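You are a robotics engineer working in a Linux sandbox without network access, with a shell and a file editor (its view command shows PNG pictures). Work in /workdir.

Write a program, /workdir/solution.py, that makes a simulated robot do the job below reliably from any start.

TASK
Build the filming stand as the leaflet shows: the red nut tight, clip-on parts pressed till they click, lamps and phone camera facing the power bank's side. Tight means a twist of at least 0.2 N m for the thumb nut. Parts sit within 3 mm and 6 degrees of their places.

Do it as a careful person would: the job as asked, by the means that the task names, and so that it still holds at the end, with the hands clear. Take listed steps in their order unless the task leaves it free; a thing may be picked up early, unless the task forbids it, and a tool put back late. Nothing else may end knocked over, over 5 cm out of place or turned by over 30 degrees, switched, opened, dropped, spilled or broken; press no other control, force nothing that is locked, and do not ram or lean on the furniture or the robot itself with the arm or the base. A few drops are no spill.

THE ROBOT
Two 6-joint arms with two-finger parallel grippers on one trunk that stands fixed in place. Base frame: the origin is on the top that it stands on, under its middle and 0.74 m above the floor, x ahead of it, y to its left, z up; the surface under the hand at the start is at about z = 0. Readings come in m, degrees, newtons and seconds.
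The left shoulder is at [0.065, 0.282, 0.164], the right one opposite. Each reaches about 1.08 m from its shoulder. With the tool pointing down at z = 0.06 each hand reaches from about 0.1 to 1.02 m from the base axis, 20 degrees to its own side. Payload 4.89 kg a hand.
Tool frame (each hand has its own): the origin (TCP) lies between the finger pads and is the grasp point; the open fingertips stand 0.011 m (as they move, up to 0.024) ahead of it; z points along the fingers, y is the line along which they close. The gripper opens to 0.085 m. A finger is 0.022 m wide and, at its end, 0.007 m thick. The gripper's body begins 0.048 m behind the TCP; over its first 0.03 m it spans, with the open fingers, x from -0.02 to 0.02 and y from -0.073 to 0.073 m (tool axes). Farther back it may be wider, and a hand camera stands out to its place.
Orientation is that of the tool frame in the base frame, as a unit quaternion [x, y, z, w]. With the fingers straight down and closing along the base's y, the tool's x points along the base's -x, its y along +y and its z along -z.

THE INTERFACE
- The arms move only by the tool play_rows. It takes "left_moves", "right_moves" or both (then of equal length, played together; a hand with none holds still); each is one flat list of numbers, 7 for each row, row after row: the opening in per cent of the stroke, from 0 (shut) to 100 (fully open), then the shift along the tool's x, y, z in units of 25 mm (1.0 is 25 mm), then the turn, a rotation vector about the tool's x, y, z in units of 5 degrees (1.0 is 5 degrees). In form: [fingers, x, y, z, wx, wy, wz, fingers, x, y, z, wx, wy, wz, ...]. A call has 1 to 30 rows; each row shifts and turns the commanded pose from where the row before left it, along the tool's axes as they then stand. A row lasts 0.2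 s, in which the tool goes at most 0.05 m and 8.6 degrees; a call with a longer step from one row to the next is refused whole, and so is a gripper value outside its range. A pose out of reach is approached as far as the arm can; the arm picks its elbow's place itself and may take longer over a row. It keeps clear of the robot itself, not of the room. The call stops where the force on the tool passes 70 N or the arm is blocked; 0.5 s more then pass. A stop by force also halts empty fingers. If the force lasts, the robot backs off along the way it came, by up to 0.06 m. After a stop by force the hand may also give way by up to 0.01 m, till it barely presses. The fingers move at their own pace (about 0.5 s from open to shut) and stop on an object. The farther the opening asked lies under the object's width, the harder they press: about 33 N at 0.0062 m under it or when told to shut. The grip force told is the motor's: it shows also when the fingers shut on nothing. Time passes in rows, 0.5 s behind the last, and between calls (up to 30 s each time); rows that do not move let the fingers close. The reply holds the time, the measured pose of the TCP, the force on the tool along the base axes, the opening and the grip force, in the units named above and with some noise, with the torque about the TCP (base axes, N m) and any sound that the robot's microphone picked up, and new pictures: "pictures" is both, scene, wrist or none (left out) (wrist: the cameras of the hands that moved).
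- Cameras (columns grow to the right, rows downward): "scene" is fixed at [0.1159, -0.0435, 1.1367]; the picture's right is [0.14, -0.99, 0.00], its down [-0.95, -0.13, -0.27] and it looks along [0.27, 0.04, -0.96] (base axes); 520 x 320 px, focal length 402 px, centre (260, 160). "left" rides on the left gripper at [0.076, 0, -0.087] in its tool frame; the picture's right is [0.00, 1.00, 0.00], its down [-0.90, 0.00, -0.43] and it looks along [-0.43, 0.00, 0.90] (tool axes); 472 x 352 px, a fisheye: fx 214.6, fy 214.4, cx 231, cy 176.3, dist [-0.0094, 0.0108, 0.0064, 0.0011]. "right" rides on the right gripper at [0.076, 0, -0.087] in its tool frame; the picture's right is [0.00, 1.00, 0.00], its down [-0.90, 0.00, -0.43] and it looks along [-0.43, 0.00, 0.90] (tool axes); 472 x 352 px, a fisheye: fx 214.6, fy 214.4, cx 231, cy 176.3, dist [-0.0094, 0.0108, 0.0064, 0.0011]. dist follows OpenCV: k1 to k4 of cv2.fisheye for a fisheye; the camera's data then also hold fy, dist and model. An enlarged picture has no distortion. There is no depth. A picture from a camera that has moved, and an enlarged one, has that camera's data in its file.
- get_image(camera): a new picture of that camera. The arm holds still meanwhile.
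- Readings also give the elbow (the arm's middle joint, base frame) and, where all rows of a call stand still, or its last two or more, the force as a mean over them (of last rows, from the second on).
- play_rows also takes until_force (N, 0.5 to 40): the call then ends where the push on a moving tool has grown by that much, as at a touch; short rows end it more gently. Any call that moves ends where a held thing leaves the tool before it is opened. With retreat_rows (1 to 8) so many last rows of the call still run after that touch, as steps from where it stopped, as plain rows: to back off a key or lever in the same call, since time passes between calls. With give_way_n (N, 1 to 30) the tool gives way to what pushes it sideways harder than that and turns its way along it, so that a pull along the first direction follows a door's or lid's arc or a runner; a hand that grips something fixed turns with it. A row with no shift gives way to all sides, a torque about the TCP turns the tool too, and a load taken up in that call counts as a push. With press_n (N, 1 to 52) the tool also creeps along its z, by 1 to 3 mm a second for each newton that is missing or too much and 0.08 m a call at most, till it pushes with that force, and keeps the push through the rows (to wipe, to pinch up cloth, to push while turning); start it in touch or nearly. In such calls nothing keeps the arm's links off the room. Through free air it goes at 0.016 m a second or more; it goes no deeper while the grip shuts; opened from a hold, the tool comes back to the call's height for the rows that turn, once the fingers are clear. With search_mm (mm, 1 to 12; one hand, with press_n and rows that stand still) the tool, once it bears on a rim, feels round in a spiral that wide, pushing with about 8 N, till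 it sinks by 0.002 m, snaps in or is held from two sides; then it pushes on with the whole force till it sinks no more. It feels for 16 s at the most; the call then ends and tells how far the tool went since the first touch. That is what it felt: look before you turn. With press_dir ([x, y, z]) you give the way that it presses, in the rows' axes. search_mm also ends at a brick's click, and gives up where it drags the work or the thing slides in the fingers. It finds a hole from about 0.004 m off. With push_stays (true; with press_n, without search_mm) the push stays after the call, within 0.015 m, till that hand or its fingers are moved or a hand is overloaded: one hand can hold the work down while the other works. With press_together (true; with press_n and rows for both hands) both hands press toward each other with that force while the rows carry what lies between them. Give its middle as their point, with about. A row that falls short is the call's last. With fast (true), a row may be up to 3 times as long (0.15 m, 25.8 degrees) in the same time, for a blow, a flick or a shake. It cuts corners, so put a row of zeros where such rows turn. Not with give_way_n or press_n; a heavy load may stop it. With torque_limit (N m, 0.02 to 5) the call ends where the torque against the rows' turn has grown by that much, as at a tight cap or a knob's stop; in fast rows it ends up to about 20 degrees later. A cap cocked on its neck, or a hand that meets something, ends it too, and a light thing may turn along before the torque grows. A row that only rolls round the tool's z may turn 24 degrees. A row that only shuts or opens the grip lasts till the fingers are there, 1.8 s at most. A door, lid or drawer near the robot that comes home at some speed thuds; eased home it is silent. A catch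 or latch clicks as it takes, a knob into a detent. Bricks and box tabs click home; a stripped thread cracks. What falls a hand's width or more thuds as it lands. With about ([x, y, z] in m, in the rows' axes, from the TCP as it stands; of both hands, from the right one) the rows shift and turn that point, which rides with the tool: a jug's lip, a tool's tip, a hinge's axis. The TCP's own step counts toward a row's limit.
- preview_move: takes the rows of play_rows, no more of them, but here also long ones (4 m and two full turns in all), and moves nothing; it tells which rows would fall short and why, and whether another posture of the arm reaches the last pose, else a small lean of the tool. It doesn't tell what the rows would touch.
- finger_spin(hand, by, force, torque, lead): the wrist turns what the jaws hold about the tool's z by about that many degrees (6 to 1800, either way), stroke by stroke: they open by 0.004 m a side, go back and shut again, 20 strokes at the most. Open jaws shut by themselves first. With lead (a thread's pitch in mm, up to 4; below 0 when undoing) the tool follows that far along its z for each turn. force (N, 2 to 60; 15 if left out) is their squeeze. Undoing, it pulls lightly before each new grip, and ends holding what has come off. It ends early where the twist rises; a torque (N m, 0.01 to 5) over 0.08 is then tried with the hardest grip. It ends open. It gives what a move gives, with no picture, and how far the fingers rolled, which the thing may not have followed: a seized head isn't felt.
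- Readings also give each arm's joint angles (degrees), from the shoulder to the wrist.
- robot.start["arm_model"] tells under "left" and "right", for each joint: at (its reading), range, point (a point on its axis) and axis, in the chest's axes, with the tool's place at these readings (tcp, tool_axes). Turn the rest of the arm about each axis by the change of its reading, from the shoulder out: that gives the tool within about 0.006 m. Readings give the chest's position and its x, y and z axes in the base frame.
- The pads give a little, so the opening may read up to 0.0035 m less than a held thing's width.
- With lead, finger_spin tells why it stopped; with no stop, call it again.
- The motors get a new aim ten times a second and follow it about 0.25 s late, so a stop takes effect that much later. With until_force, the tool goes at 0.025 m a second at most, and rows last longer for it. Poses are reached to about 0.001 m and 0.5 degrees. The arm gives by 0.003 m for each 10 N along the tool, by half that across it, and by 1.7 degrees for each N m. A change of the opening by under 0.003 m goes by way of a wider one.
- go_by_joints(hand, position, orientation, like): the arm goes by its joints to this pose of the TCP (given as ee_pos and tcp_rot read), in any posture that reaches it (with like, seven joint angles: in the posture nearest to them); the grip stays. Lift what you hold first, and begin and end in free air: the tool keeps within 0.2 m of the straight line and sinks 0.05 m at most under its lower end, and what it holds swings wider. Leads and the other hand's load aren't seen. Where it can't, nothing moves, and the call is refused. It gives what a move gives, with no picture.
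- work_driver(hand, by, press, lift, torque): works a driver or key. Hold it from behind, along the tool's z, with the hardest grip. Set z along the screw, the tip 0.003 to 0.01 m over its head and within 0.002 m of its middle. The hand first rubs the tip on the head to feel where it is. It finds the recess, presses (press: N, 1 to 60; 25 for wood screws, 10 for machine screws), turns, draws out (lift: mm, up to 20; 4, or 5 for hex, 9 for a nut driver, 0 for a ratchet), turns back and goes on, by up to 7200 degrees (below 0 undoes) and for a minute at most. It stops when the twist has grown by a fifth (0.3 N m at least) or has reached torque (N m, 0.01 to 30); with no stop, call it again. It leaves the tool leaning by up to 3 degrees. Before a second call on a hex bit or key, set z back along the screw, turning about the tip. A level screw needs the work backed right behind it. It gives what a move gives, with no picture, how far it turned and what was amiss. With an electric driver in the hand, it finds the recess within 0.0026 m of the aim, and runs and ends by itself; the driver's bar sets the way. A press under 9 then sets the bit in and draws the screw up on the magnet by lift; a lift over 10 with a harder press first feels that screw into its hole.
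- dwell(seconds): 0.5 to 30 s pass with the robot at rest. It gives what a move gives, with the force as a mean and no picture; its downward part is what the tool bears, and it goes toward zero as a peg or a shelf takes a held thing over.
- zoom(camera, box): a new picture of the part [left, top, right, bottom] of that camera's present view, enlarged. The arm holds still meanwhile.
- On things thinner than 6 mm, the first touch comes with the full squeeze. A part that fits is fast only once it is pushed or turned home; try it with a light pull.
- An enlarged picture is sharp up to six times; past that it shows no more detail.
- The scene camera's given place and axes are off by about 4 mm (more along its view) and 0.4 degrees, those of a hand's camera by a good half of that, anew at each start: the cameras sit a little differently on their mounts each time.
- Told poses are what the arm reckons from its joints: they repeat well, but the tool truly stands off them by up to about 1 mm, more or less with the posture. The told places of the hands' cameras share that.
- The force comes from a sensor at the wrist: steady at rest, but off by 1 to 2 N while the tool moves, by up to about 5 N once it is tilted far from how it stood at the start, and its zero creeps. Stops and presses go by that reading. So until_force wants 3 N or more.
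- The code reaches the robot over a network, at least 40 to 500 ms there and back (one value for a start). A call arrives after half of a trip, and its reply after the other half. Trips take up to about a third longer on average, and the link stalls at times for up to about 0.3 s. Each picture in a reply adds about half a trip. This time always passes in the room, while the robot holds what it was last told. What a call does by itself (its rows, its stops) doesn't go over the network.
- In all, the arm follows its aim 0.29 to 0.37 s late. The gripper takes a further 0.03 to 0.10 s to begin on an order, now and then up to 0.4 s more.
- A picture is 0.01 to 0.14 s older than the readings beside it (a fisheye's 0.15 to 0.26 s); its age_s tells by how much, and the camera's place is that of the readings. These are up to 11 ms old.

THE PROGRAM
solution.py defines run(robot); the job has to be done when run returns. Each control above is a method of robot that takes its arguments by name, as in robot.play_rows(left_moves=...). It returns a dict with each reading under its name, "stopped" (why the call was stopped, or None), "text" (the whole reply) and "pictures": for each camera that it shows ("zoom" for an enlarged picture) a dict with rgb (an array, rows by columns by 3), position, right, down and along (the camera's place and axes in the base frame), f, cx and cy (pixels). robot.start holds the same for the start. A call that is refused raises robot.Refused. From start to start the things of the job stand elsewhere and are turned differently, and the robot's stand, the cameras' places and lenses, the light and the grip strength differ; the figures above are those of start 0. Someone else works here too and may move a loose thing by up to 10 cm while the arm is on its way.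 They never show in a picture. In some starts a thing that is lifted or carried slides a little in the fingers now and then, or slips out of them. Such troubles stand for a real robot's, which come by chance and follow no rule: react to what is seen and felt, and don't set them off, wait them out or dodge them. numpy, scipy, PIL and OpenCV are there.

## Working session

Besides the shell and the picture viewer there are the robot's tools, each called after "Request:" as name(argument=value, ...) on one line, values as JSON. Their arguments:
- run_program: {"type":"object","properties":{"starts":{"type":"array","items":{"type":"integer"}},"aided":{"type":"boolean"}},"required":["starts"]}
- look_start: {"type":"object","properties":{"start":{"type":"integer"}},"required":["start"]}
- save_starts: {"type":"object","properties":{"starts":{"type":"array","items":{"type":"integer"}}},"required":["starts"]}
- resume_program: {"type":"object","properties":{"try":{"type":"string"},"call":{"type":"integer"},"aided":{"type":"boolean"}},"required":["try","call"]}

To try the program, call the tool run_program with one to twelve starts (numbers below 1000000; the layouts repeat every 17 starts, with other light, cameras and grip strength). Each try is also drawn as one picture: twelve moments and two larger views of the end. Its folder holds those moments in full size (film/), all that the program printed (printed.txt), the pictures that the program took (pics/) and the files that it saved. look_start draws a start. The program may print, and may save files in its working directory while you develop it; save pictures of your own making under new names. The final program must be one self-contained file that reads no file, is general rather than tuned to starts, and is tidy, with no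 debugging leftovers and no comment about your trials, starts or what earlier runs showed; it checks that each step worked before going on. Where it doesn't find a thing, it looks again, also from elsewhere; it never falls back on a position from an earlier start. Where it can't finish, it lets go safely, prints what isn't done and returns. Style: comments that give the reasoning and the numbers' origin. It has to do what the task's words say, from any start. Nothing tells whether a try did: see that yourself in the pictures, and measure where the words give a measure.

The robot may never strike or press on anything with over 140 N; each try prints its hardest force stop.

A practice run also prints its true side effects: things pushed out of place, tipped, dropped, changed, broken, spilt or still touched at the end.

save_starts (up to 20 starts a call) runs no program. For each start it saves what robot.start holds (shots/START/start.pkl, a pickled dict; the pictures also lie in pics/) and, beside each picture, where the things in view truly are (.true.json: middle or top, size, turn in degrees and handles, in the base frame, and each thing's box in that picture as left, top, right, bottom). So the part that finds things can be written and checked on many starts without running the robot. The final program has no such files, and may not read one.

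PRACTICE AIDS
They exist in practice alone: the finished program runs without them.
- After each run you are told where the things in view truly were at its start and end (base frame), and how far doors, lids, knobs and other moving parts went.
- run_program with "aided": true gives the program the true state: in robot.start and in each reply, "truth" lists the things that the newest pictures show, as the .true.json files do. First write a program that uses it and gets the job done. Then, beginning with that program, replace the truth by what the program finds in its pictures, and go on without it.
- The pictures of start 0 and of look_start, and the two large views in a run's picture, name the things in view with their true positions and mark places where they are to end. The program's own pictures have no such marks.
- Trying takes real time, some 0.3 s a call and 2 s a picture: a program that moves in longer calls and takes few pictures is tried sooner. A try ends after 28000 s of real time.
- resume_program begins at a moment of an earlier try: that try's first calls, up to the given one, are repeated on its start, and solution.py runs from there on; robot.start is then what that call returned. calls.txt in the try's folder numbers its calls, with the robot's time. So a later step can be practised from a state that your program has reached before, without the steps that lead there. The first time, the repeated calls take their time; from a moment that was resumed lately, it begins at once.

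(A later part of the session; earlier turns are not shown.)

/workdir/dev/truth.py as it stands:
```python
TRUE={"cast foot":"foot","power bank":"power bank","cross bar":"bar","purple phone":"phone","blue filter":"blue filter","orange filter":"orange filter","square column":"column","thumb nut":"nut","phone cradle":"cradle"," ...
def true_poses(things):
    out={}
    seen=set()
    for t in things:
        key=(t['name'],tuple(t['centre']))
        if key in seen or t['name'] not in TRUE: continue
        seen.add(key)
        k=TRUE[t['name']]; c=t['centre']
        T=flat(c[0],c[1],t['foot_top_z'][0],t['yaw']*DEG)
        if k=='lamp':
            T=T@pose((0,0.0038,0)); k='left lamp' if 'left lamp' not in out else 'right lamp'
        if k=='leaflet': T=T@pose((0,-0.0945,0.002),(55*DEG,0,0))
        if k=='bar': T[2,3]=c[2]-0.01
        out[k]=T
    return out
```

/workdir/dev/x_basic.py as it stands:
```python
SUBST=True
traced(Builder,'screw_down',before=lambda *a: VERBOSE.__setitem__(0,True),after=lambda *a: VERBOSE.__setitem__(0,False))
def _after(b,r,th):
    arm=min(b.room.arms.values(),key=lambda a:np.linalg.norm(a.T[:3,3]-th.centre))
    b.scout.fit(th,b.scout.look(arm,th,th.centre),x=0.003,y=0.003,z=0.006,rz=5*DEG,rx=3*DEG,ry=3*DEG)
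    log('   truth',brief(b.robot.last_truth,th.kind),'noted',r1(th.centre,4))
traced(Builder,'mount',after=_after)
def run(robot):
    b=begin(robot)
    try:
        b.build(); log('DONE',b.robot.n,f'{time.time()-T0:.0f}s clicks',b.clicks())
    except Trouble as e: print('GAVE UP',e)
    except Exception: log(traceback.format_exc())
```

View /workdir/runs/024_start57/film.png

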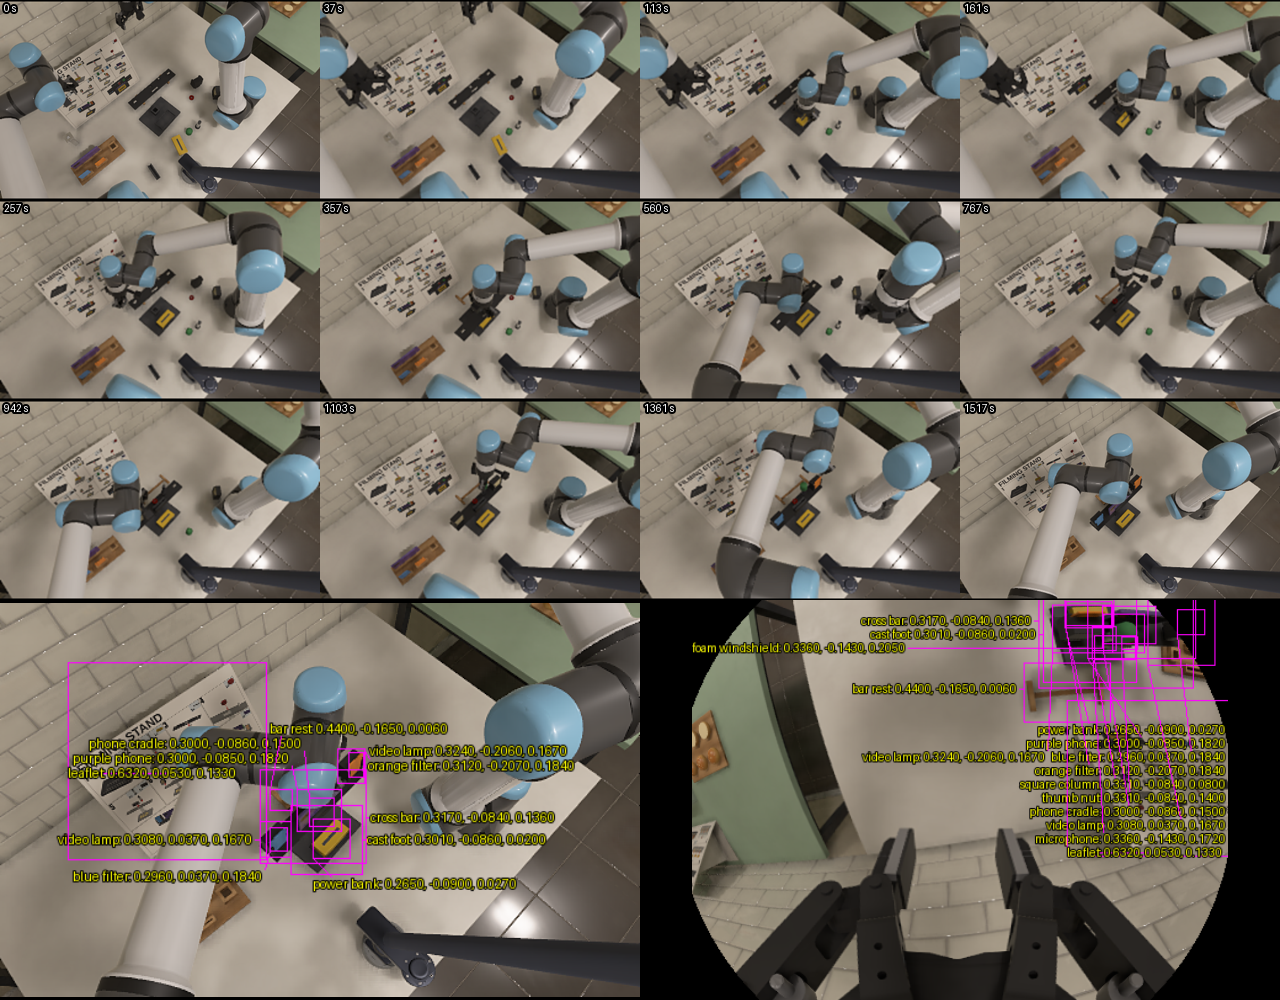

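```bash
cd /workdir; wc -l dev/p[0-9]_*.py dev/q[0-9]_*.py dev/spy.py dev/x_basic.py dev/truth.py; cat dev/p1_geom.py dev/p2_shape.py | head -c 29000
```

```text
   102 dev/p1_geom.py
   174 dev/p2_shape.py
   273 dev/p3_view.py
    77 dev/p4_kin.py
   142 dev/p5_parts.py
   400 dev/p6_arm.py
    75 dev/p7_eyes.py
   121 dev/p8_find.py
   146 dev/p9_scout.py
   135 dev/q1_plan.py
   332 dev/q2_build.py
   121 dev/spy.py
    13 dev/x_basic.py
    17 dev/truth.py
  2128 total
import collections
import functools
import itertools

import cv2
import numpy as np
from scipy.spatial.distance import cdist
from scipy.spatial.transform import Rotation

MM = 0.001
DEG = np.pi / 180
HANDS = ("left", "right")


class Trouble(Exception):
    """A step did not work out; the text says what was seen or felt."""


class NoWay(Trouble):
    """No clear way was found."""


class Lost(Trouble):
    """A thing was looked for all over the table in vain."""


# ----------------------------------------------------------------------------
# Poses: 4 x 4 matrices
# ----------------------------------------------------------------------------

def pose(at=(0, 0, 0), turn=(0, 0, 0)):
    """The pose with this origin and this rotation vector."""
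    T = np.eye(4)
    T[:3, :3] = cv2.Rodrigues(np.array(turn, float))[0]
    T[:3, 3] = at
    return T


def flat(x, y, z=0.0, yaw=0.0):
    return pose((x, y, z), (0, 0, yaw))


def inv(T):
    out = np.eye(4)
    out[:3, :3] = T[:3, :3].T
    out[:3, 3] = -T[:3, :3].T @ T[:3, 3]
    return out


def apply(T, points):
    return np.asarray(points, float) @ T[:3, :3].T + T[:3, 3]


def moved(T, by):
    """T shifted along the base axes."""
    return pose(by) @ T


def raised(T, by):
    return moved(T, (0, 0, by))


def turned(T, yaw, about):
    """T turned about the vertical through a point of its own frame."""
    centre = apply(T, about)
    return pose(centre, (0, 0, yaw)) @ pose(-centre) @ T


def turn_of(T):
    return Rotation.from_matrix(T[:3, :3]).as_rotvec()


def yaw_of(T):
    return np.arctan2(T[1, 0], T[0, 0])


def lean_of(T):
    """The angle between a pose's z and the vertical."""
    return np.arccos(np.clip(T[2, 2], -1, 1))


def apart(A, B):
    """Distance and angle between two poses."""
    return np.linalg.norm(A[:3, 3] - B[:3, 3]), np.linalg.norm(turn_of(inv(A) @ B))


def between(A, B, s):
    T = A @ pose(turn=s * turn_of(inv(A) @ B))
    T[:3, 3] = (1 - s) * A[:3, 3] + s * B[:3, 3]
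    return T


def unit(v):
    return v / np.maximum(np.linalg.norm(v, axis=-1, keepdims=True), 1e-12)


def tool_down(at, yaw=0.0, tilt=0.0):
    """A tool pose with the fingers down. At yaw 0 the camera is on the -x side;
    a tilt swings the fingers away from the camera, about the closing line."""
    return pose(at, (0, 0, yaw)) @ pose(turn=(0, np.pi - tilt, 0))


# ----------------------------------------------------------------------------
# Shapes: unions of boxes and upright round solids, given in mm
# ----------------------------------------------------------------------------

def box(x0, x1, y0, y1, z0, z1, tint, bevel=0.6):
    return dict(lo=np.array([x0, y0, z0]) * MM, hi=np.array([x1, y1, z1]) * MM,
                tint=tint, bevel=bevel * MM, radii=None)


def disc(x, y, radius, z0, z1, tint, top=None):
    """A cylinder, or a cone's frustum if the top radius is given."""
    top = radius if top is None else top
    r = min(radius, top)
    solid = box(x - r, x + r, y - r, y + r, z0, z1, tint, 0)
    solid["radii"] = (radius * MM, top * MM)
    return solid


def dome(radius, z, tint):
    """Half a ball. Thin discs inside it stand in for its bulk; its only edge is its outline."""
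    heights = radius * np.array([0, 0.1, 0.4, 0.65, 0.85, 0.98])
    discs = [dict(disc(0, 0, np.sqrt(radius ** 2 - top ** 2), z + low, z + top, tint), bevel=None)
             for low, top in zip(heights, heights[1:])]
    discs[0]["ball"] = radius * MM
    return discs


def frame(x, y, outer, inner, z0, z1, tint):
    """Four walls round a rectangular hole; the sizes are half widths."""
    (ox, oy), (ix, iy) = outer, inner
    return [box(x - ox, x + ox, y - oy, y - iy, z0, z1, tint, 0.3),
            box(x - ox, x + ox, y + iy, y + oy, z0, z1, tint, 0.3),
            box(x - ox, x - ix, y - iy, y + iy, z0, z1, tint, 0.3),
            box(x + ix, x + ox, y - iy, y + iy, z0, z1, tint, 0.3)]


def bore(x, y, radius, z, up=1):
    """The rim of a round hole in a level face that looks up (1) or down (-1)."""
    return np.array([x, y, z]) * MM, radius * MM, up


class Shape:
    """What a thing hides, what it bumps into and which edges it shows."""

    def __init__(self, solids, bores=(), spacing=1.5):
        self.solids, self.bores, self.spacing = solids, bores, spacing * MM
        self.lo = np.array([s["lo"] for s in solids])
        self.hi = np.array([s["hi"] for s in solids])
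        self.round = np.array([s["radii"] is not None for s in solids])
        self.mid, self.half = (self.lo + self.hi) / 2, (self.hi - self.lo) / 2
        self.low, self.high = self.lo.min(0), self.hi.max(0)
        self.centre = (self.low + self.high) / 2
        self.reach = np.linalg.norm(self.high - self.centre)
        self.tints = np.array([s["tint"] for s in solids])
        self.sharp = None

    def distance(self, points):
        """Signed distance of points (own frame) from the surface."""
        d = points[:, None] - self.mid
        q = np.abs(d) - self.half
        if self.round.any():
            ring = np.hypot(d[:, self.round, 0], d[:, self.round, 1]) - self.half[self.round, 0]
            q[:, self.round, 0], q[:, self.round, 1] = ring, -1.0
        return (np.linalg.norm(np.maximum(q, 0), axis=2) + np.minimum(q.max(2), 0)).min(1)

    def first_hit(self, eye, points, shrink=0.25 * MM):
        """For each line from the eye to a point (own frame): the share of it that
        lies before the first solid (inf if it meets none), and that solid."""
        d = (points - eye)[:, None]
        d = np.where(np.abs(d) < 1e-9, 1e-9, d)
        a, b = (self.lo + shrink - eye) / d, (self.hi - shrink - eye) / d
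        enter, leave = np.minimum(a, b), np.maximum(a, b)
        if self.round.any():
            o = (eye - self.mid[self.round])[:, :2]
            dd = (d[..., :2] ** 2).sum(2)
            near = -(d[..., :2] * o).sum(2) / dd
            room = near ** 2 - ((o ** 2).sum(1) - (self.half[self.round, 0] - shrink) ** 2) / dd
            span = np.where(room > 0, np.sqrt(np.abs(room)), -1e3)
            enter[:, self.round, :2] = (near - span)[..., None]
            leave[:, self.round, :2] = (near + span)[..., None]
        enter, leave = enter.max(2), leave.min(2)
        enter = np.where((enter < leave) & (leave > 0), enter, np.inf)
        return enter.min(1), enter.argmin(1)

    def hides(self, eye, points, shrink=0.25 * MM):
        return self.first_hit(eye, points, shrink)[0] < 1

    def _sharp_edges(self):
        """Points on the outward edges, each with its two faces' normals and its bevel."""
        rows = []
        for s in self.solids:
            mid, half = (s["lo"] + s["hi"]) / 2, (s["hi"] - s["lo"]) / 2
            if s["radii"] is None:
                for k, a, b in itertools.product(range(3), (-1, 1), (-1, 1)):
                    along, n1, n2 = np.eye(3)[k], a * np.eye(3)[k - 1], b * np.eye(3)[k - 2]
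                    count = int(2 * half[k] / self.spacing)
                    for t in (np.arange(count) - (count - 1) / 2) * self.spacing:
                        rows.append([*(mid + (n1 + n2) * half + t * along), *n1, *n2, s["bevel"]])
            elif s["bevel"] is not None:
                for radius, up in zip(s["radii"], (-1, 1)):
                    for n in self._circle(radius):
                        rows.append([*(mid + radius * n + (0, 0, up * half[2])), *n, 0, 0, up, 0])
        rows = np.array(rows)
        # An edge is real where the three quarters round it are empty.
        p, n1, n2 = rows[:, :3], rows[:, 3:6], rows[:, 6:9]
        step = 0.2 * MM
        real = np.all([self.distance(p + step * (a * n1 + b * n2)) > 0
                       for a, b in ((1, 1), (1, -1), (-1, 1))], axis=0)
        rims = [[*(mid + radius * n), *-n, 0, 0, up, 0]
                for mid, radius, up in self.bores for n in self._circle(radius)]
        return np.vstack([rows[real]] + rims)

    def _circle(self, radius):
        angles = np.linspace(0, 2 * np.pi, max(8, int(2 * np.pi * radius / self.spacing)), endpoint=False)
        return np.stack([np.cos(angles), np.sin(angles), 0 * angles], axis=1)

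    def edges(self, eye):
        """The edge points seen from the eye (own frame): places, tangents and
        whether each is an outline rather than a crease between two seen faces."""
        if self.sharp is None:
            self.sharp = self._sharp_edges()
        p, n1, n2, bevel = np.split(self.sharp, [3, 6, 9], axis=1)
        sight = unit(eye - p)
        c1, c2 = (sight * n1).sum(1, keepdims=True), (sight * n2).sum(1, keepdims=True)
        outline = c1 * c2 < 0
        # On a rounded edge the outline lies where the sight line grazes it.
        graze = unit(np.abs(c2) * n1 + np.abs(c1) * n2)
        p = p + bevel * (np.where(outline, graze, unit(n1 + n2)) - n1 - n2)
        probe = self.sharp[:, :3] + 0.1 * MM * (n1 + n2)
        facing = np.maximum(c1, c2)[:, 0] > 0.03
        found = [(p[facing], np.cross(n1, n2)[facing], outline[facing, 0], probe[facing])]
        for s in self.solids:
            off = eye - (*(s["lo"] + s["hi"])[:2] / 2, s["lo"][2])
            if "ball" in s:
                radius, towards = s["ball"], unit(off)
                sine, across = radius / np.linalg.norm(off), unit(np.cross(off, (0.01, 0, 1)))
                n = sine * towards + np.sqrt(1 - sine ** 2) * self._circle(radius) @ [across, np.cross(towards, across), towards]
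                n = n[n[:, 2] > 0]
                q = eye - off + radius * n
                found.append((q, unit(np.cross(towards, n)), np.ones(len(n), bool), q + 0.1 * MM * n))
            if s["radii"] is None or s["bevel"] is None:
                continue
            (r0, r1), height = s["radii"], s["hi"][2] - s["lo"][2]
            cosine = (r0 + (r1 - r0) * off[2] / height) / max(np.hypot(off[0], off[1]), 1e-9)
            count = int(height / self.spacing)
            if abs(cosine) >= 1 or not count:
                continue
            share = ((np.arange(count) + 0.5) / count)[:, None]
            for way in (-1, 1):
                angle = np.arctan2(off[1], off[0]) + way * np.arccos(cosine)
                n = np.array([np.cos(angle), np.sin(angle), 0])
                line = (r1 - r0) * n + (0, 0, height)
                q = eye - off + r0 * n + share * line
                found.append((q, np.tile(unit(line), (count, 1)), np.ones(count, bool), q + 0.1 * MM * n))
        p, tangent, outline, probe = (np.concatenate(column) for column in zip(*found))
        seen = ~self.hides(eye, probe, shrink=0.0)
        return p[seen], tangent[seen], outline[seen]

    def skin(self, spacing):
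        """Points spread over the surface."""
        points = []
        for s in self.solids:
            axes = [np.linspace(a, b, max(2, int((b - a) / spacing) + 2)) for a, b in zip(s["lo"], s["hi"])]
            grid = np.stack(np.meshgrid(*axes), -1).reshape(-1, 3)
            grid = grid[((grid == s["lo"]) | (grid == s["hi"])).any(1)]
            if s["radii"] is not None:
                mid = (s["lo"] + s["hi"])[:2] / 2
                d = grid[:, :2] - mid
                grid[:, :2] = mid + unit(d) * np.abs(d).max(1, keepdims=True)
            points.append(grid)
        points = np.vstack(points)
        return points[self.distance(points) > -0.1 * MM]
```

```bash
cd /workdir; cat dev/p3_view.py dev/p5_parts.py | head -c 29900
```

```text
# ----------------------------------------------------------------------------
# Pictures, and fitting a shape's edges to them
# ----------------------------------------------------------------------------

def camera_pose(picture):
    axes = np.array([picture["right"], picture["down"], picture["along"]]).T
    return pose(picture["position"], Rotation.from_matrix(axes).as_rotvec())


class View:
    """One enlarged (hence undistorted) picture with its camera."""

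    def __init__(self, picture, T, screens):
        self.rgb, self.T, self.eye = picture["rgb"], T, T[:3, 3]
        self.f = picture["f"]
        self.centre = np.array([picture["cx"], picture["cy"]]) - 0.5
        self.size = np.array(self.rgb.shape[1::-1])
        # (shape, pose) pairs of the robot that may stand in the way
        self.screens = screens
        # The gamma lifts the creases of the near-black parts out of the grain.
        self.soft = cv2.GaussianBlur((self.rgb.astype(np.float32) / 255) ** 0.6, (0, 0), 0.8)

    def project(self, points):
        local = apply(inv(self.T), points)
        return local[..., :2] / np.maximum(local[..., 2:], 1e-3) * self.f + self.centre

    def inside(self, pixels, border=2):
        return ((pixels > border) & (pixels < self.size - 1 - border)).all(-1)

    def blocked(self, points, others=()):
        """Which points the robot or the other things hide."""
        return hidden(self.eye, points, self.screens + list(others), 1.0 * MM)

    def ground(self):
        """For every fourth pixel, where its ray meets the table's plane, and
        whether that is a spot of the table which the robot doesn't hide."""
        columns, rows = np.meshgrid(*[np.arange(1.5, n, 4) for n in self.size])
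        local = (np.stack([columns, rows], -1).reshape(-1, 2) - self.centre) / self.f
        rays = np.column_stack([local, np.ones(len(local))]) @ self.T[:3, :3].T
        points = self.eye + rays * self.eye[2] / np.maximum(-rays[:, 2:], 0.05)
        free = (points[:, 0] > -0.1) & (points[:, 0] < 0.85) & (abs(points[:, 1]) < 0.63)
        free[free] = ~hidden(self.eye, points[free], self.screens, 4 * MM)
        return points, free.reshape(rows.shape)

    def open_table(self, others):
        """A picture that is 1 where neither the robot nor these things cover the table."""
        points, free = self.ground
        free = free & ~hidden(self.eye, points, others, 4 * MM).reshape(free.shape)
        return cv2.resize(free.astype(np.float32), tuple(self.size), interpolation=cv2.INTER_NEAREST)

    def tints(self):
        """For each tint, a picture of how surely (0 to 255) a pixel has it.

        Exposure and colour cast change from picture to picture, so colours are
        taken relative to the pale table, the brighter half of what is seen of it."""
        rgb = cv2.GaussianBlur(self.rgb.astype(np.float32), (0, 0), 0.8)
        free = self.ground[1]
        table = rgb[2::4, 2::4][free] if free.mean() > 0.05 else rgb[2::4, 2::4].reshape(-1, 3)
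        table = np.median(table[table.min(1) >= np.median(table.min(1))], axis=0)
        level = np.log(rgb / (table + 1) + 0.06)
        red, green, blue = level.transpose(2, 0, 1)
        chroma = (red - blue) + 1j * (2 * green - red - blue)
        strength = np.abs(chroma)
        # Shadows reach down to 0.6 of the table's brightness, the dark parts up to 0.45.
        dim = ramp(level.max(2), -0.45, -0.72)
        tints = {name: ramp(strength, *span) * ramp(np.abs(np.angle(chroma / np.exp(1j * hue * DEG))) / DEG, 2 * wide, wide)
                 for name, (hue, wide, span) in HUES.items()}
        tints["dark"] = dim * ramp(strength, 0.38, 0.22)
        tints["ink"] = np.maximum(dim, ramp(strength, 0.15, 0.3))
        tints["pale"] = 1 - tints["ink"]
        # Bare metal mirrors the table; only its fine edges give it away.
        slope = np.hypot(*np.gradient(self.soft.mean(2)))
        slope = ramp(slope - cv2.blur(slope, (9, 9)), 0.001, 0.005)
        slope[cv2.dilate(cv2.erode(tints["ink"], np.ones((5, 5))), np.ones((11, 11))) > 0.6] = 0
        tints["metal"] = ramp(cv2.GaussianBlur(slope, (0, 0), 0.005 * self.f / self.eye[2]), 0, 0.2)
        return {name: (255 * value).astype(np.uint8) for name, value in tints.items()}


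# Hue (degrees), its spread, and the strengths over which a colour comes to count,
# in the plane of log(R/B) and log(G^2/RB)
HUES = {"red": (-37, 12, (0.35, 0.7)), "orange": (11, 7, (0.7, 0.95)), "wood": (7, 10, (0.22, 0.38)),
        "yellow": (33, 8, (0.35, 0.65)), "green": (95, 20, (0.25, 0.5)), "blue": (188, 15, (0.12, 0.25)),
        "purple": (252, 18, (0.18, 0.36))}


def ramp(value, none, full):
    return np.clip((value - none) / (full - none), 0, 1)


def hidden(eye, points, things, margin):
    """Which points lie behind any of these (shape, pose) pairs, grown by the margin."""
    behind = np.zeros(len(points), bool)
    sight = unit(points - eye)
    for shape, T in things:
        to = apply(T, shape.centre) - eye
        near = ~behind & (to @ to - (sight @ to) ** 2 < (shape.reach + 2 * margin) ** 2)
        if near.any():
            back = inv(T)
            behind[near] = shape.hides(apply(back, eye), apply(back, points[near]), -margin)
    return behind


def sample(image, pixels):
    """Bilinear values of an image at an array of pixel places."""
    flat_pixels = np.clip(pixels.reshape(-1, 2), -10, 4000).astype(np.float32)
    count = len(flat_pixels)
    padded = np.zeros((count // 512 + 1, 512, 2), np.float32)
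    padded.reshape(-1, 2)[:count] = flat_pixels
    values = cv2.remap(image, padded, None, cv2.INTER_LINEAR, borderMode=cv2.BORDER_REPLICATE)
    return values.reshape(-1, *image.shape[2:])[:count].reshape(*pixels.shape[:-1], *image.shape[2:])


class Trace:
    """A shape's visible edge points in one view, and how strong an edge the
    picture shows at each distance across them."""

    def __init__(self, view, shape, T, others, span):
        self.view = view
        local, tangent, outline = shape.edges(apply(inv(T), view.eye))
        points = apply(T, local)
        pixels = view.project(points)
        along = view.project(points + MM * tangent @ T[:3, :3].T) - pixels
        self.scale = view.f / np.linalg.norm(apply(T, shape.centre) - view.eye)  # pixels per m
        length = np.linalg.norm(along, axis=1) / (self.scale * MM)
        keep = view.inside(pixels) & (length > 0.3)
        self.framed = int(keep.sum())
        keep[keep] = ~view.blocked(points[keep], others)
        self.local, self.points, self.pixels = local[keep], points[keep], pixels[keep]
        self.outline = outline[keep]
        along = unit(along[keep])
        self.normal = along[:, ::-1] * (1, -1)
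        # Foreshortened edges and creases say less than outlines seen square on.
        self.weight = np.minimum(length[keep], 1) * np.where(self.outline, 1.0, 0.5)
        self.radius = int(np.clip(span * self.scale, 3, 90)) + 1
        across = np.arange(-self.radius - 1, self.radius + 2)[None, :, None] * self.normal[:, None]
        run = min(2.0, 0.6 * MM * self.scale)
        profile = sum(sample(view.soft, (self.pixels + k * run * along)[:, None] + across)
                      for k in (-1, 0, 1)) / 3
        self.slope = np.linalg.norm(profile[:, 2:] - profile[:, :-2], axis=2) / 2

    def pull(self, motions):
        """Pixels across each edge for a unit of each motion (6-vectors: shift, turn about the origin)."""
        columns = [self.view.project(self.points + 1e-4 * (m[:3] + np.cross(m[3:], self.points))) - self.pixels
                   for m in motions]
        return np.stack([(c * self.normal).sum(1) / 1e-4 for c in columns], axis=1)

    def merit(self):
        """0 to 1 at each distance: a clear edge counts no more than a fair one, and
        only near the crest of its slope, so that a soft shadow counts little."""
        floor = np.median(self.slope, axis=1, keepdims=True) if self.radius > 8 else 0.0
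        crest = cv2.dilate(self.slope, np.ones((1, 5), np.uint8))
        rise = np.maximum(self.slope - floor, 0)
        return rise / (rise + FAIR_EDGE) * (self.slope / (crest + 1e-9)) ** 2

    def nearest(self, width):
        """The distance to the most likely edge about each point, and its merit."""
        s = self.slope
        crest = np.zeros(s.shape, bool)
        crest[:, 1:-1] = (s[:, 1:-1] >= s[:, :-2]) & (s[:, 1:-1] > s[:, 2:])
        offsets = np.arange(-self.radius, self.radius + 1)
        k = np.clip((crest * np.sqrt(s) * np.exp(-0.5 * (offsets / width) ** 2)).argmax(1), 1, len(offsets) - 2)
        rows = np.arange(len(s))
        a, b, c = s[rows, k - 1], s[rows, k], s[rows, k + 1]
        shift = np.clip(0.5 * (a - c) / np.minimum(a - 2 * b + c, -1e-9), -0.5, 0.5)
        return offsets[k] + shift, crest[rows, k] * b ** 2 / (b ** 2 + FAIR_EDGE ** 2)


# The grain's slope is about 0.004 of full scale a pixel, a faint crease's 0.015.
FAIR_EDGE = 0.012


def freedoms(axes, **spans):
    """Motions along (x, y, z) and about (rx, ry, rz) the axes of a pose, each
    with how far it is searched."""
    motions = []
    for name in spans:
        axis = axes[:3, "xyz".index(name[-1])]
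        motions.append([*axis, 0, 0, 0] if len(name) == 1 else [*np.cross(axes[:3, 3], axis), *axis])
    return np.array(motions), np.array(list(spans.values()), float)


def nudge(T, motion, pivot):
    """T after a motion, taken as a true turn about the pivot."""
    shift = motion[:3] + np.cross(motion[3:], pivot)
    return pose(pivot + shift, motion[3:]) @ pose(-pivot) @ T


class Fit:
    """The pose at which a shape's edges lie on those of the pictures.

    The first three freedoms are searched on a grid, then all are refined by
    robust least squares. score is the share of the outline that lies on an edge;
    support the same for just those edges that fix the first or else the second
    freedom (a bar that is off lengthwise still has its long edges right); seen
    the share of the shape's edge points that were in plain view."""

    def __init__(self, shape, T, views, free, others=(), searched=3):
        self.shape, self.T, self.views, self.others = shape, T, views, others
        self.motions, self.spans = free
        self.gone = np.zeros(len(self.spans))
        corners = apply(T, list(itertools.product(*zip(shape.low, shape.high))))
        # How far a unit of each motion moves the shape's farthest corner
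        self.lever = np.array([np.linalg.norm(m[:3] + np.cross(m[3:], corners), axis=1).max()
                               for m in self.motions])
        self.score = self.support = self.seen = 0.0
        self.traces = []
        spans = self.spans[:searched]
        while (spans * self.lever[:searched]).max(initial=0) > 1.2 * MM:
            spans = self._search(spans)
        for width in (1.2, 0.8, 0.5, 0.4):
            self._refine(width * MM)

    def _trace(self, span):
        traces = [Trace(view, self.shape, self.T, self.others, span) for view in self.views]
        self.traces = [t for t in traces if len(t.points) > 5]
        return self.traces

    def _step(self, amounts):
        self.gone += amounts
        self.T = nudge(self.T, amounts @ self.motions, apply(self.T, self.shape.centre))

    def _search(self, spans):
        count = len(spans)
        lengths = spans * self.lever[:count]
        cell = max(lengths.max() / 7, 0.4 * MM)
        axes = [np.linspace(-s, s, 2 * int(np.ceil(n / cell)) + 1) for s, n in zip(spans, lengths)]
        grid = np.stack(np.meshgrid(*axes), -1).reshape(-1, count)
        total = -0.02 * (((grid + self.gone[:count]) / self.spans[:count]) ** 2).mean(1)
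        traces = self._trace(np.linalg.norm(lengths))
        for trace in traces:
            blur = max(0.6 * cell * trace.scale, 0.7)
            merit = cv2.dilate(trace.merit(), np.ones((1, 2 * int(blur * 0.7) + 1), np.uint8))
            merit = cv2.GaussianBlur(merit, (2 * int(2 * blur) + 1, 1), 0.6 * blur)
            rows = np.arange(0, len(merit), len(merit) // 250 + 1)
            at = np.rint(grid @ trace.pull(self.motions[:count])[rows].T).astype(int) + trace.radius
            hits = merit[rows, np.clip(at, 0, 2 * trace.radius)]
            total += hits @ trace.weight[rows] / trace.weight[rows].sum() / len(traces)
        self._step(np.pad(grid[total.argmax()], (0, len(self.spans) - count)))
        return np.minimum(spans, 2.0 * cell / self.lever[:count])

    def _refine(self, width):
        # The spans serve as a weak prior, which holds what the pictures can't tell.
        stiff = np.diag(1 / self.spans ** 2)
        rows, gaps, weights, widths = [], [], [], []
        for trace in self._trace(3 * width):
            tolerance = max(width * trace.scale, 0.9)
            trace.gap, trace.sure = trace.nearest(tolerance)
            rows.append(trace.pull(self.motions) / trace.scale)
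            gaps.append(trace.gap / trace.scale)
            weights.append(trace.sure * trace.weight)
            widths.append(np.full(len(trace.gap), tolerance / trace.scale))
        if not rows:
            self.score = self.support = self.seen = 0.0
            return
        J, gap, weight, width = (np.concatenate(c) for c in (rows, gaps, weights, widths))
        step = np.zeros(len(self.spans))
        for _ in range(4):
            # Neighbouring points share their errors, so each counts as good to 3 widths only.
            w = weight / (1 + ((gap - J @ step) / width) ** 2) ** 2 / (3 * width) ** 2
            normal = J.T @ (w[:, None] * J) + stiff
            step = np.linalg.solve(normal, J.T @ (w * gap) - stiff @ self.gone)
        self._step(step)
        self.doubt = np.sqrt(np.diag(np.linalg.inv(normal)))
        full = np.concatenate([t.weight for t in self.traces])
        on_edge = weight * np.exp(-0.5 * ((gap - J @ step) / width) ** 2)
        self.score = float(on_edge.sum() / full.sum())
        self.support = float((on_edge @ J[:, :2] ** 2 / (full @ J[:, :2] ** 2)).min())
        self.seen = max(len(t.points) / len(self.shape.edges(apply(inv(self.T), t.view.eye))[0])
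                        for t in self.traces)


# ----------------------------------------------------------------------------
# The kit. Sizes are in mm, measured in close-ups of the parts. Each part's frame
# has z up from its underside and its front (the power bank's side) towards -y.
# ----------------------------------------------------------------------------

def both_sides(x0, x1, *rest):
    return [box(-x1, -x0, *rest), box(x0, x1, *rest)]


SHAPES = {
    "foot": Shape([box(-85, 85, -68, 68, 0, 16, "dark", 1.0)]
                  + frame(0, 30, (16.7, 16.7), (10.6, 10.6), 16, 40, "dark")
                  + frame(0, -36, (51, 27), (47.1, 23.2), 16, 23, "dark"), spacing=2.5),
    "power bank": Shape([box(-46, 46, -22, 22, 0, 22, "yellow", 2.0), box(-29, 29, -3.5, 3.5, 21, 22.05, "dark")]),
    "column": Shape([box(-18, 18, -18, 18, 106, 110, "metal", 0.4), box(-6.9, 6.9, -6.9, 6.9, 110, 117.5, "metal", 1.2),
                     disc(0, 0, 3.8, 117.5, 126.3, "pale"), disc(0, 0, 3.8, 126.3, 128, "pale", 2.7),
                     box(-10, 10, -10, 10, 0, 106, "pale", 0.8)]),
    "bar": Shape(both_sides(7.3, 150, -28, 28, 0, 8, "dark", 0.4)
                 + [box(-7.3, 7.3, -28, 6.7, 0, 8, "dark", 0.4), box(-7.3, 7.3, 21.3, 28, 0, 8, "dark", 0.4),
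                    box(-20, 20, -20, -14, 8, 18, "pale", 1.2), disc(60, 15, 4, 8, 19, "pale")]
                 + both_sides(114, 130, -2, 6, 8, 18, "pale", 1.2), spacing=2.0),
    "nut": Shape([disc(0, 0, 13.15, 0, 10.8, "red")], [bore(0, 0, 4.1, 10.8), bore(0, 0, 4.1, 0, -1)], 1.0),
    "cradle": Shape([box(-36, 36, -10, 10, 0, 15, "dark"), box(-36, 36, -10, -4.3, 15, 31, "dark"),
                     box(-36, 36, 4.3, 10, 15, 31, "dark")]),
    "microphone": Shape([disc(0, 0, 12.8, 0, 12.6, "dark"), disc(0, 0, 7.85, 12.6, 56, "pale"),
                         disc(0, 0, 7.95, 56, 73, "dark"), disc(0, 0, 7.95, 73, 75, "dark", 6)], spacing=1.2),
    "lamp": Shape([box(-17, 17, -13, 13, 0, 12, "dark"), box(-27, 27, -13, 13, 12, 66, "dark"),
                   box(-27, 27, -20.6, -13, 12, 16.5, "dark"), box(-23, 23, -13.05, -12, 17, 63, "pale")]
                  + both_sides(23.7, 27, -17.2, -13, 16.5, 60.3, "dark")
                  + both_sides(19.1, 27, -20.6, -17.2, 16.5, 60.3, "dark")),
    "windshield": Shape([disc(0, 0, 16, 0, 24, "green")] + dome(16, 24, "green"), [bore(0, 0, 9, 0, -1)], 1.2),
    "blue filter": Shape([box(-23, 23, -1.5, 1.5, 0, 68, "blue", 0.5)]),
    "orange filter": Shape([box(-23, 23, -1.5, 1.5, 0, 68, "orange", 0.5)]),
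    "phone": Shape([box(-68, 68, -4, 4, 0, 66, "purple", 1.5), box(-57, -31, -4.05, -3, 45, 57, "dark"),
                    box(-63, 63, 3, 4.05, 5, 61, "dark")]),
    "block": Shape([box(-120, 120, -50, 50, 0, 10, "wood")]
                   + frame(-35, 29, (75, 11), (68.7, 4.8), 10, 26, "wood")
                   + frame(-79.5, -31, (30.5, 8), (24, 2.3), 10, 26, "wood")
                   + frame(2.5, -31, (30.5, 8), (24, 2.3), 10, 26, "wood")
                   + frame(91.5, 0, (19, 19), (11, 11), 10, 28, "wood"), spacing=3.0),
    "bar rest": Shape(both_sides(84, 96, -35, 35, 0, 12, "wood") + [box(-84, 84, -6, 6, 0, 6, "wood")], spacing=2.0),
    # The leaflet leans; the two finished stands printed at its foot serve to find it.
    "leaflet": Shape([box(25, 179, 36, 62, -3, 0.3, "ink", 0), box(59, 145, 10, 74, -3, 0.3, "ink", 0),
                      box(-141, -60, 52, 72, -3, 0.05, "ink"), box(-125, -80, 15, 29, -3, 0.05, "ink"),
                      box(-210, 210, 0, 322, -3, 0, "pale"), box(-200, 200, 30, 310, -20, -3, "pale")], spacing=4.0),
}

# How things stand at the start, where that isn't simply upright on the table. The block's
# floor is 10 mm up. The bar lies on its 12 mm high rest, or with one edge on it.
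ON_BLOCK = flat(0, 0, 0.01)
RESTS = {"leaflet": [pose(turn=(55 * DEG, 0, 0))], "column": [np.eye(4), ON_BLOCK],
         "phone": [ON_BLOCK], "blue filter": [ON_BLOCK], "orange filter": [ON_BLOCK],
         "bar": [flat(0, 0, 0.011)] + [pose((0, 0, 0.008), (roll * DEG, 0, 0)) for roll in (-15, 15)]}

# The leaflet's steps in order: the part, its host, its place on that, how deep the two engage,
# and whether it clips on. Bank and column are one step; the column would be in the hand's way.
# Left and right are as the leaflet shows them, from the power bank's side.
Step = collections.namedtuple("Step", "host place depth clips")
STEPS = {name: Step(host, np.array(place) * MM, depth * MM, clips) for name, host, place, depth, clips in (
    ("power bank", "foot", (0, -36, 16), 7, False),
    ("column", "foot", (0, 30, 16), 24, True),
    ("bar", "column", (0, -14, 110), 18, False),
    ("nut", "bar", (0, 14, 8), 10, False),
    ("cradle", "bar", (0, -17, 8), 10, True),
    ("microphone", "bar", (60, 15, 8), 12, True),
    ("left lamp", "bar", (-122, 2, 8), 10, True),
    ("right lamp", "bar", (122, 2, 8), 10, True),
    ("windshield", "microphone", (0, 0, 51), 24, True),
    ("blue filter", "left lamp", (0, -15.1, 16.5), 50, False),
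    ("orange filter", "right lamp", (0, -15.1, 16.5), 50, False),
    ("phone", "cradle", (0, 0, 15), 16, True))}
NAMES = ["leaflet", "foot", "block", "bar rest", *STEPS]

# The robot's middle post with its plate, and the pole that leans back from it
POST = [(Shape([disc(0, 0, 48, 0, 90, "dark"), box(-115, 75, -28, 28, 88, 112, "dark")]), np.eye(4)),
        (Shape([disc(0, 0, 18, 0, 950, "dark")]), pose((-0.004, 0, 0.1), (0, -13.2 * DEG, 0)))]

STROKE = 0.085


def fingertip(opening):
    """How far the fingertips stand ahead of the TCP: 11 mm when open, more as
    the 57.5 mm links, 37 mm out and 44 mm forward when open, swing in."""
    out = 0.037 - (STROKE - opening) / 2
    return 0.011 + np.sqrt(0.0575 ** 2 - out ** 2) - 0.044


@functools.cache
def gripper(width):
    """The gripper at an opening in whole mm (tool frame, from pictures by the
    other hand): its shape, and points on it to test for collisions."""
    y, tip = width / 2, fingertip(width * MM) / MM
    finger = [(11, y, y + 7.5, tip - 37.5, tip), (8, y + 7.5, y + 13.5, tip - 38, tip - 6),
              (15, y + 1, y + 22, tip - 52, tip - 37.5), (12, y + 18, y + 33, tip - 60, tip - 42),
              (12, (y + 18 + 52) / 2, (y + 33 + 69) / 2, -72, tip - 56), (12, 42, 69, -92, -64),
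              (20, (y + 7) / 2, max(y + 10, 21), -66, tip - 50)]
    fingers = [box(-x, x, *sorted((way * a, way * b)), z0, z1, "dark")
               for x, a, b, z0, z1 in finger for way in (-1, 1)]
    body = [box(-20, 20, -24, 24, -66, -48, "dark"), box(-20, 20, -42, 42, -97, -66, "dark"),
            disc(0, 0, 38, -165, -95, "dark"), box(-56, -30, -15, 15, -123, -82, "dark")]
    camera = [box(38, 70, -5, 5, -126, -100, "dark"), box(62, 100, -15, 15, -118, -82, "dark")]
    points = np.vstack([Shape(fingers[:4]).skin(0.005), Shape(fingers[4:] + body + camera).skin(0.014)])
    return Shape(fingers + body), points


def kind_of(name):
    return "lamp" if name.endswith("lamp") else name


@functools.cache
def assembly(base, *names):
    """The shape of a thing with these parts mounted on it, in the leaflet's order."""
    if not names:
        return SHAPES[kind_of(base)]
    places, solids = {base: np.zeros(3)}, []
    for name in names:
        places[name] = places[STEPS[name].host] + STEPS[name].place
    for name, place in places.items():
        solids += [dict(s, lo=s["lo"] + place, hi=s["hi"] + place) for s in SHAPES[kind_of(name)].solids]
    return Shape(solids, spacing=2.0)


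class Thing:
    """Something on the table, if wanted as one with these parts on it. T is where it was last
    seen or put, missing whether it has to be looked for, host the thing that it is mounted on."""

    def __init__(self, name, *mounted):
        self.name, self.kind = name, kind_of(name)
        self.shape = assembly(name, *mounted)
        self.skin = self.shape.skin(0.006)
        self.T = self.host = None
        self.missing = True

    @property
    def points(self):
        return apply(self.T, self.skin)

    @property
    def centre(self):
        return apply(self.T, self.shape.centre)
```

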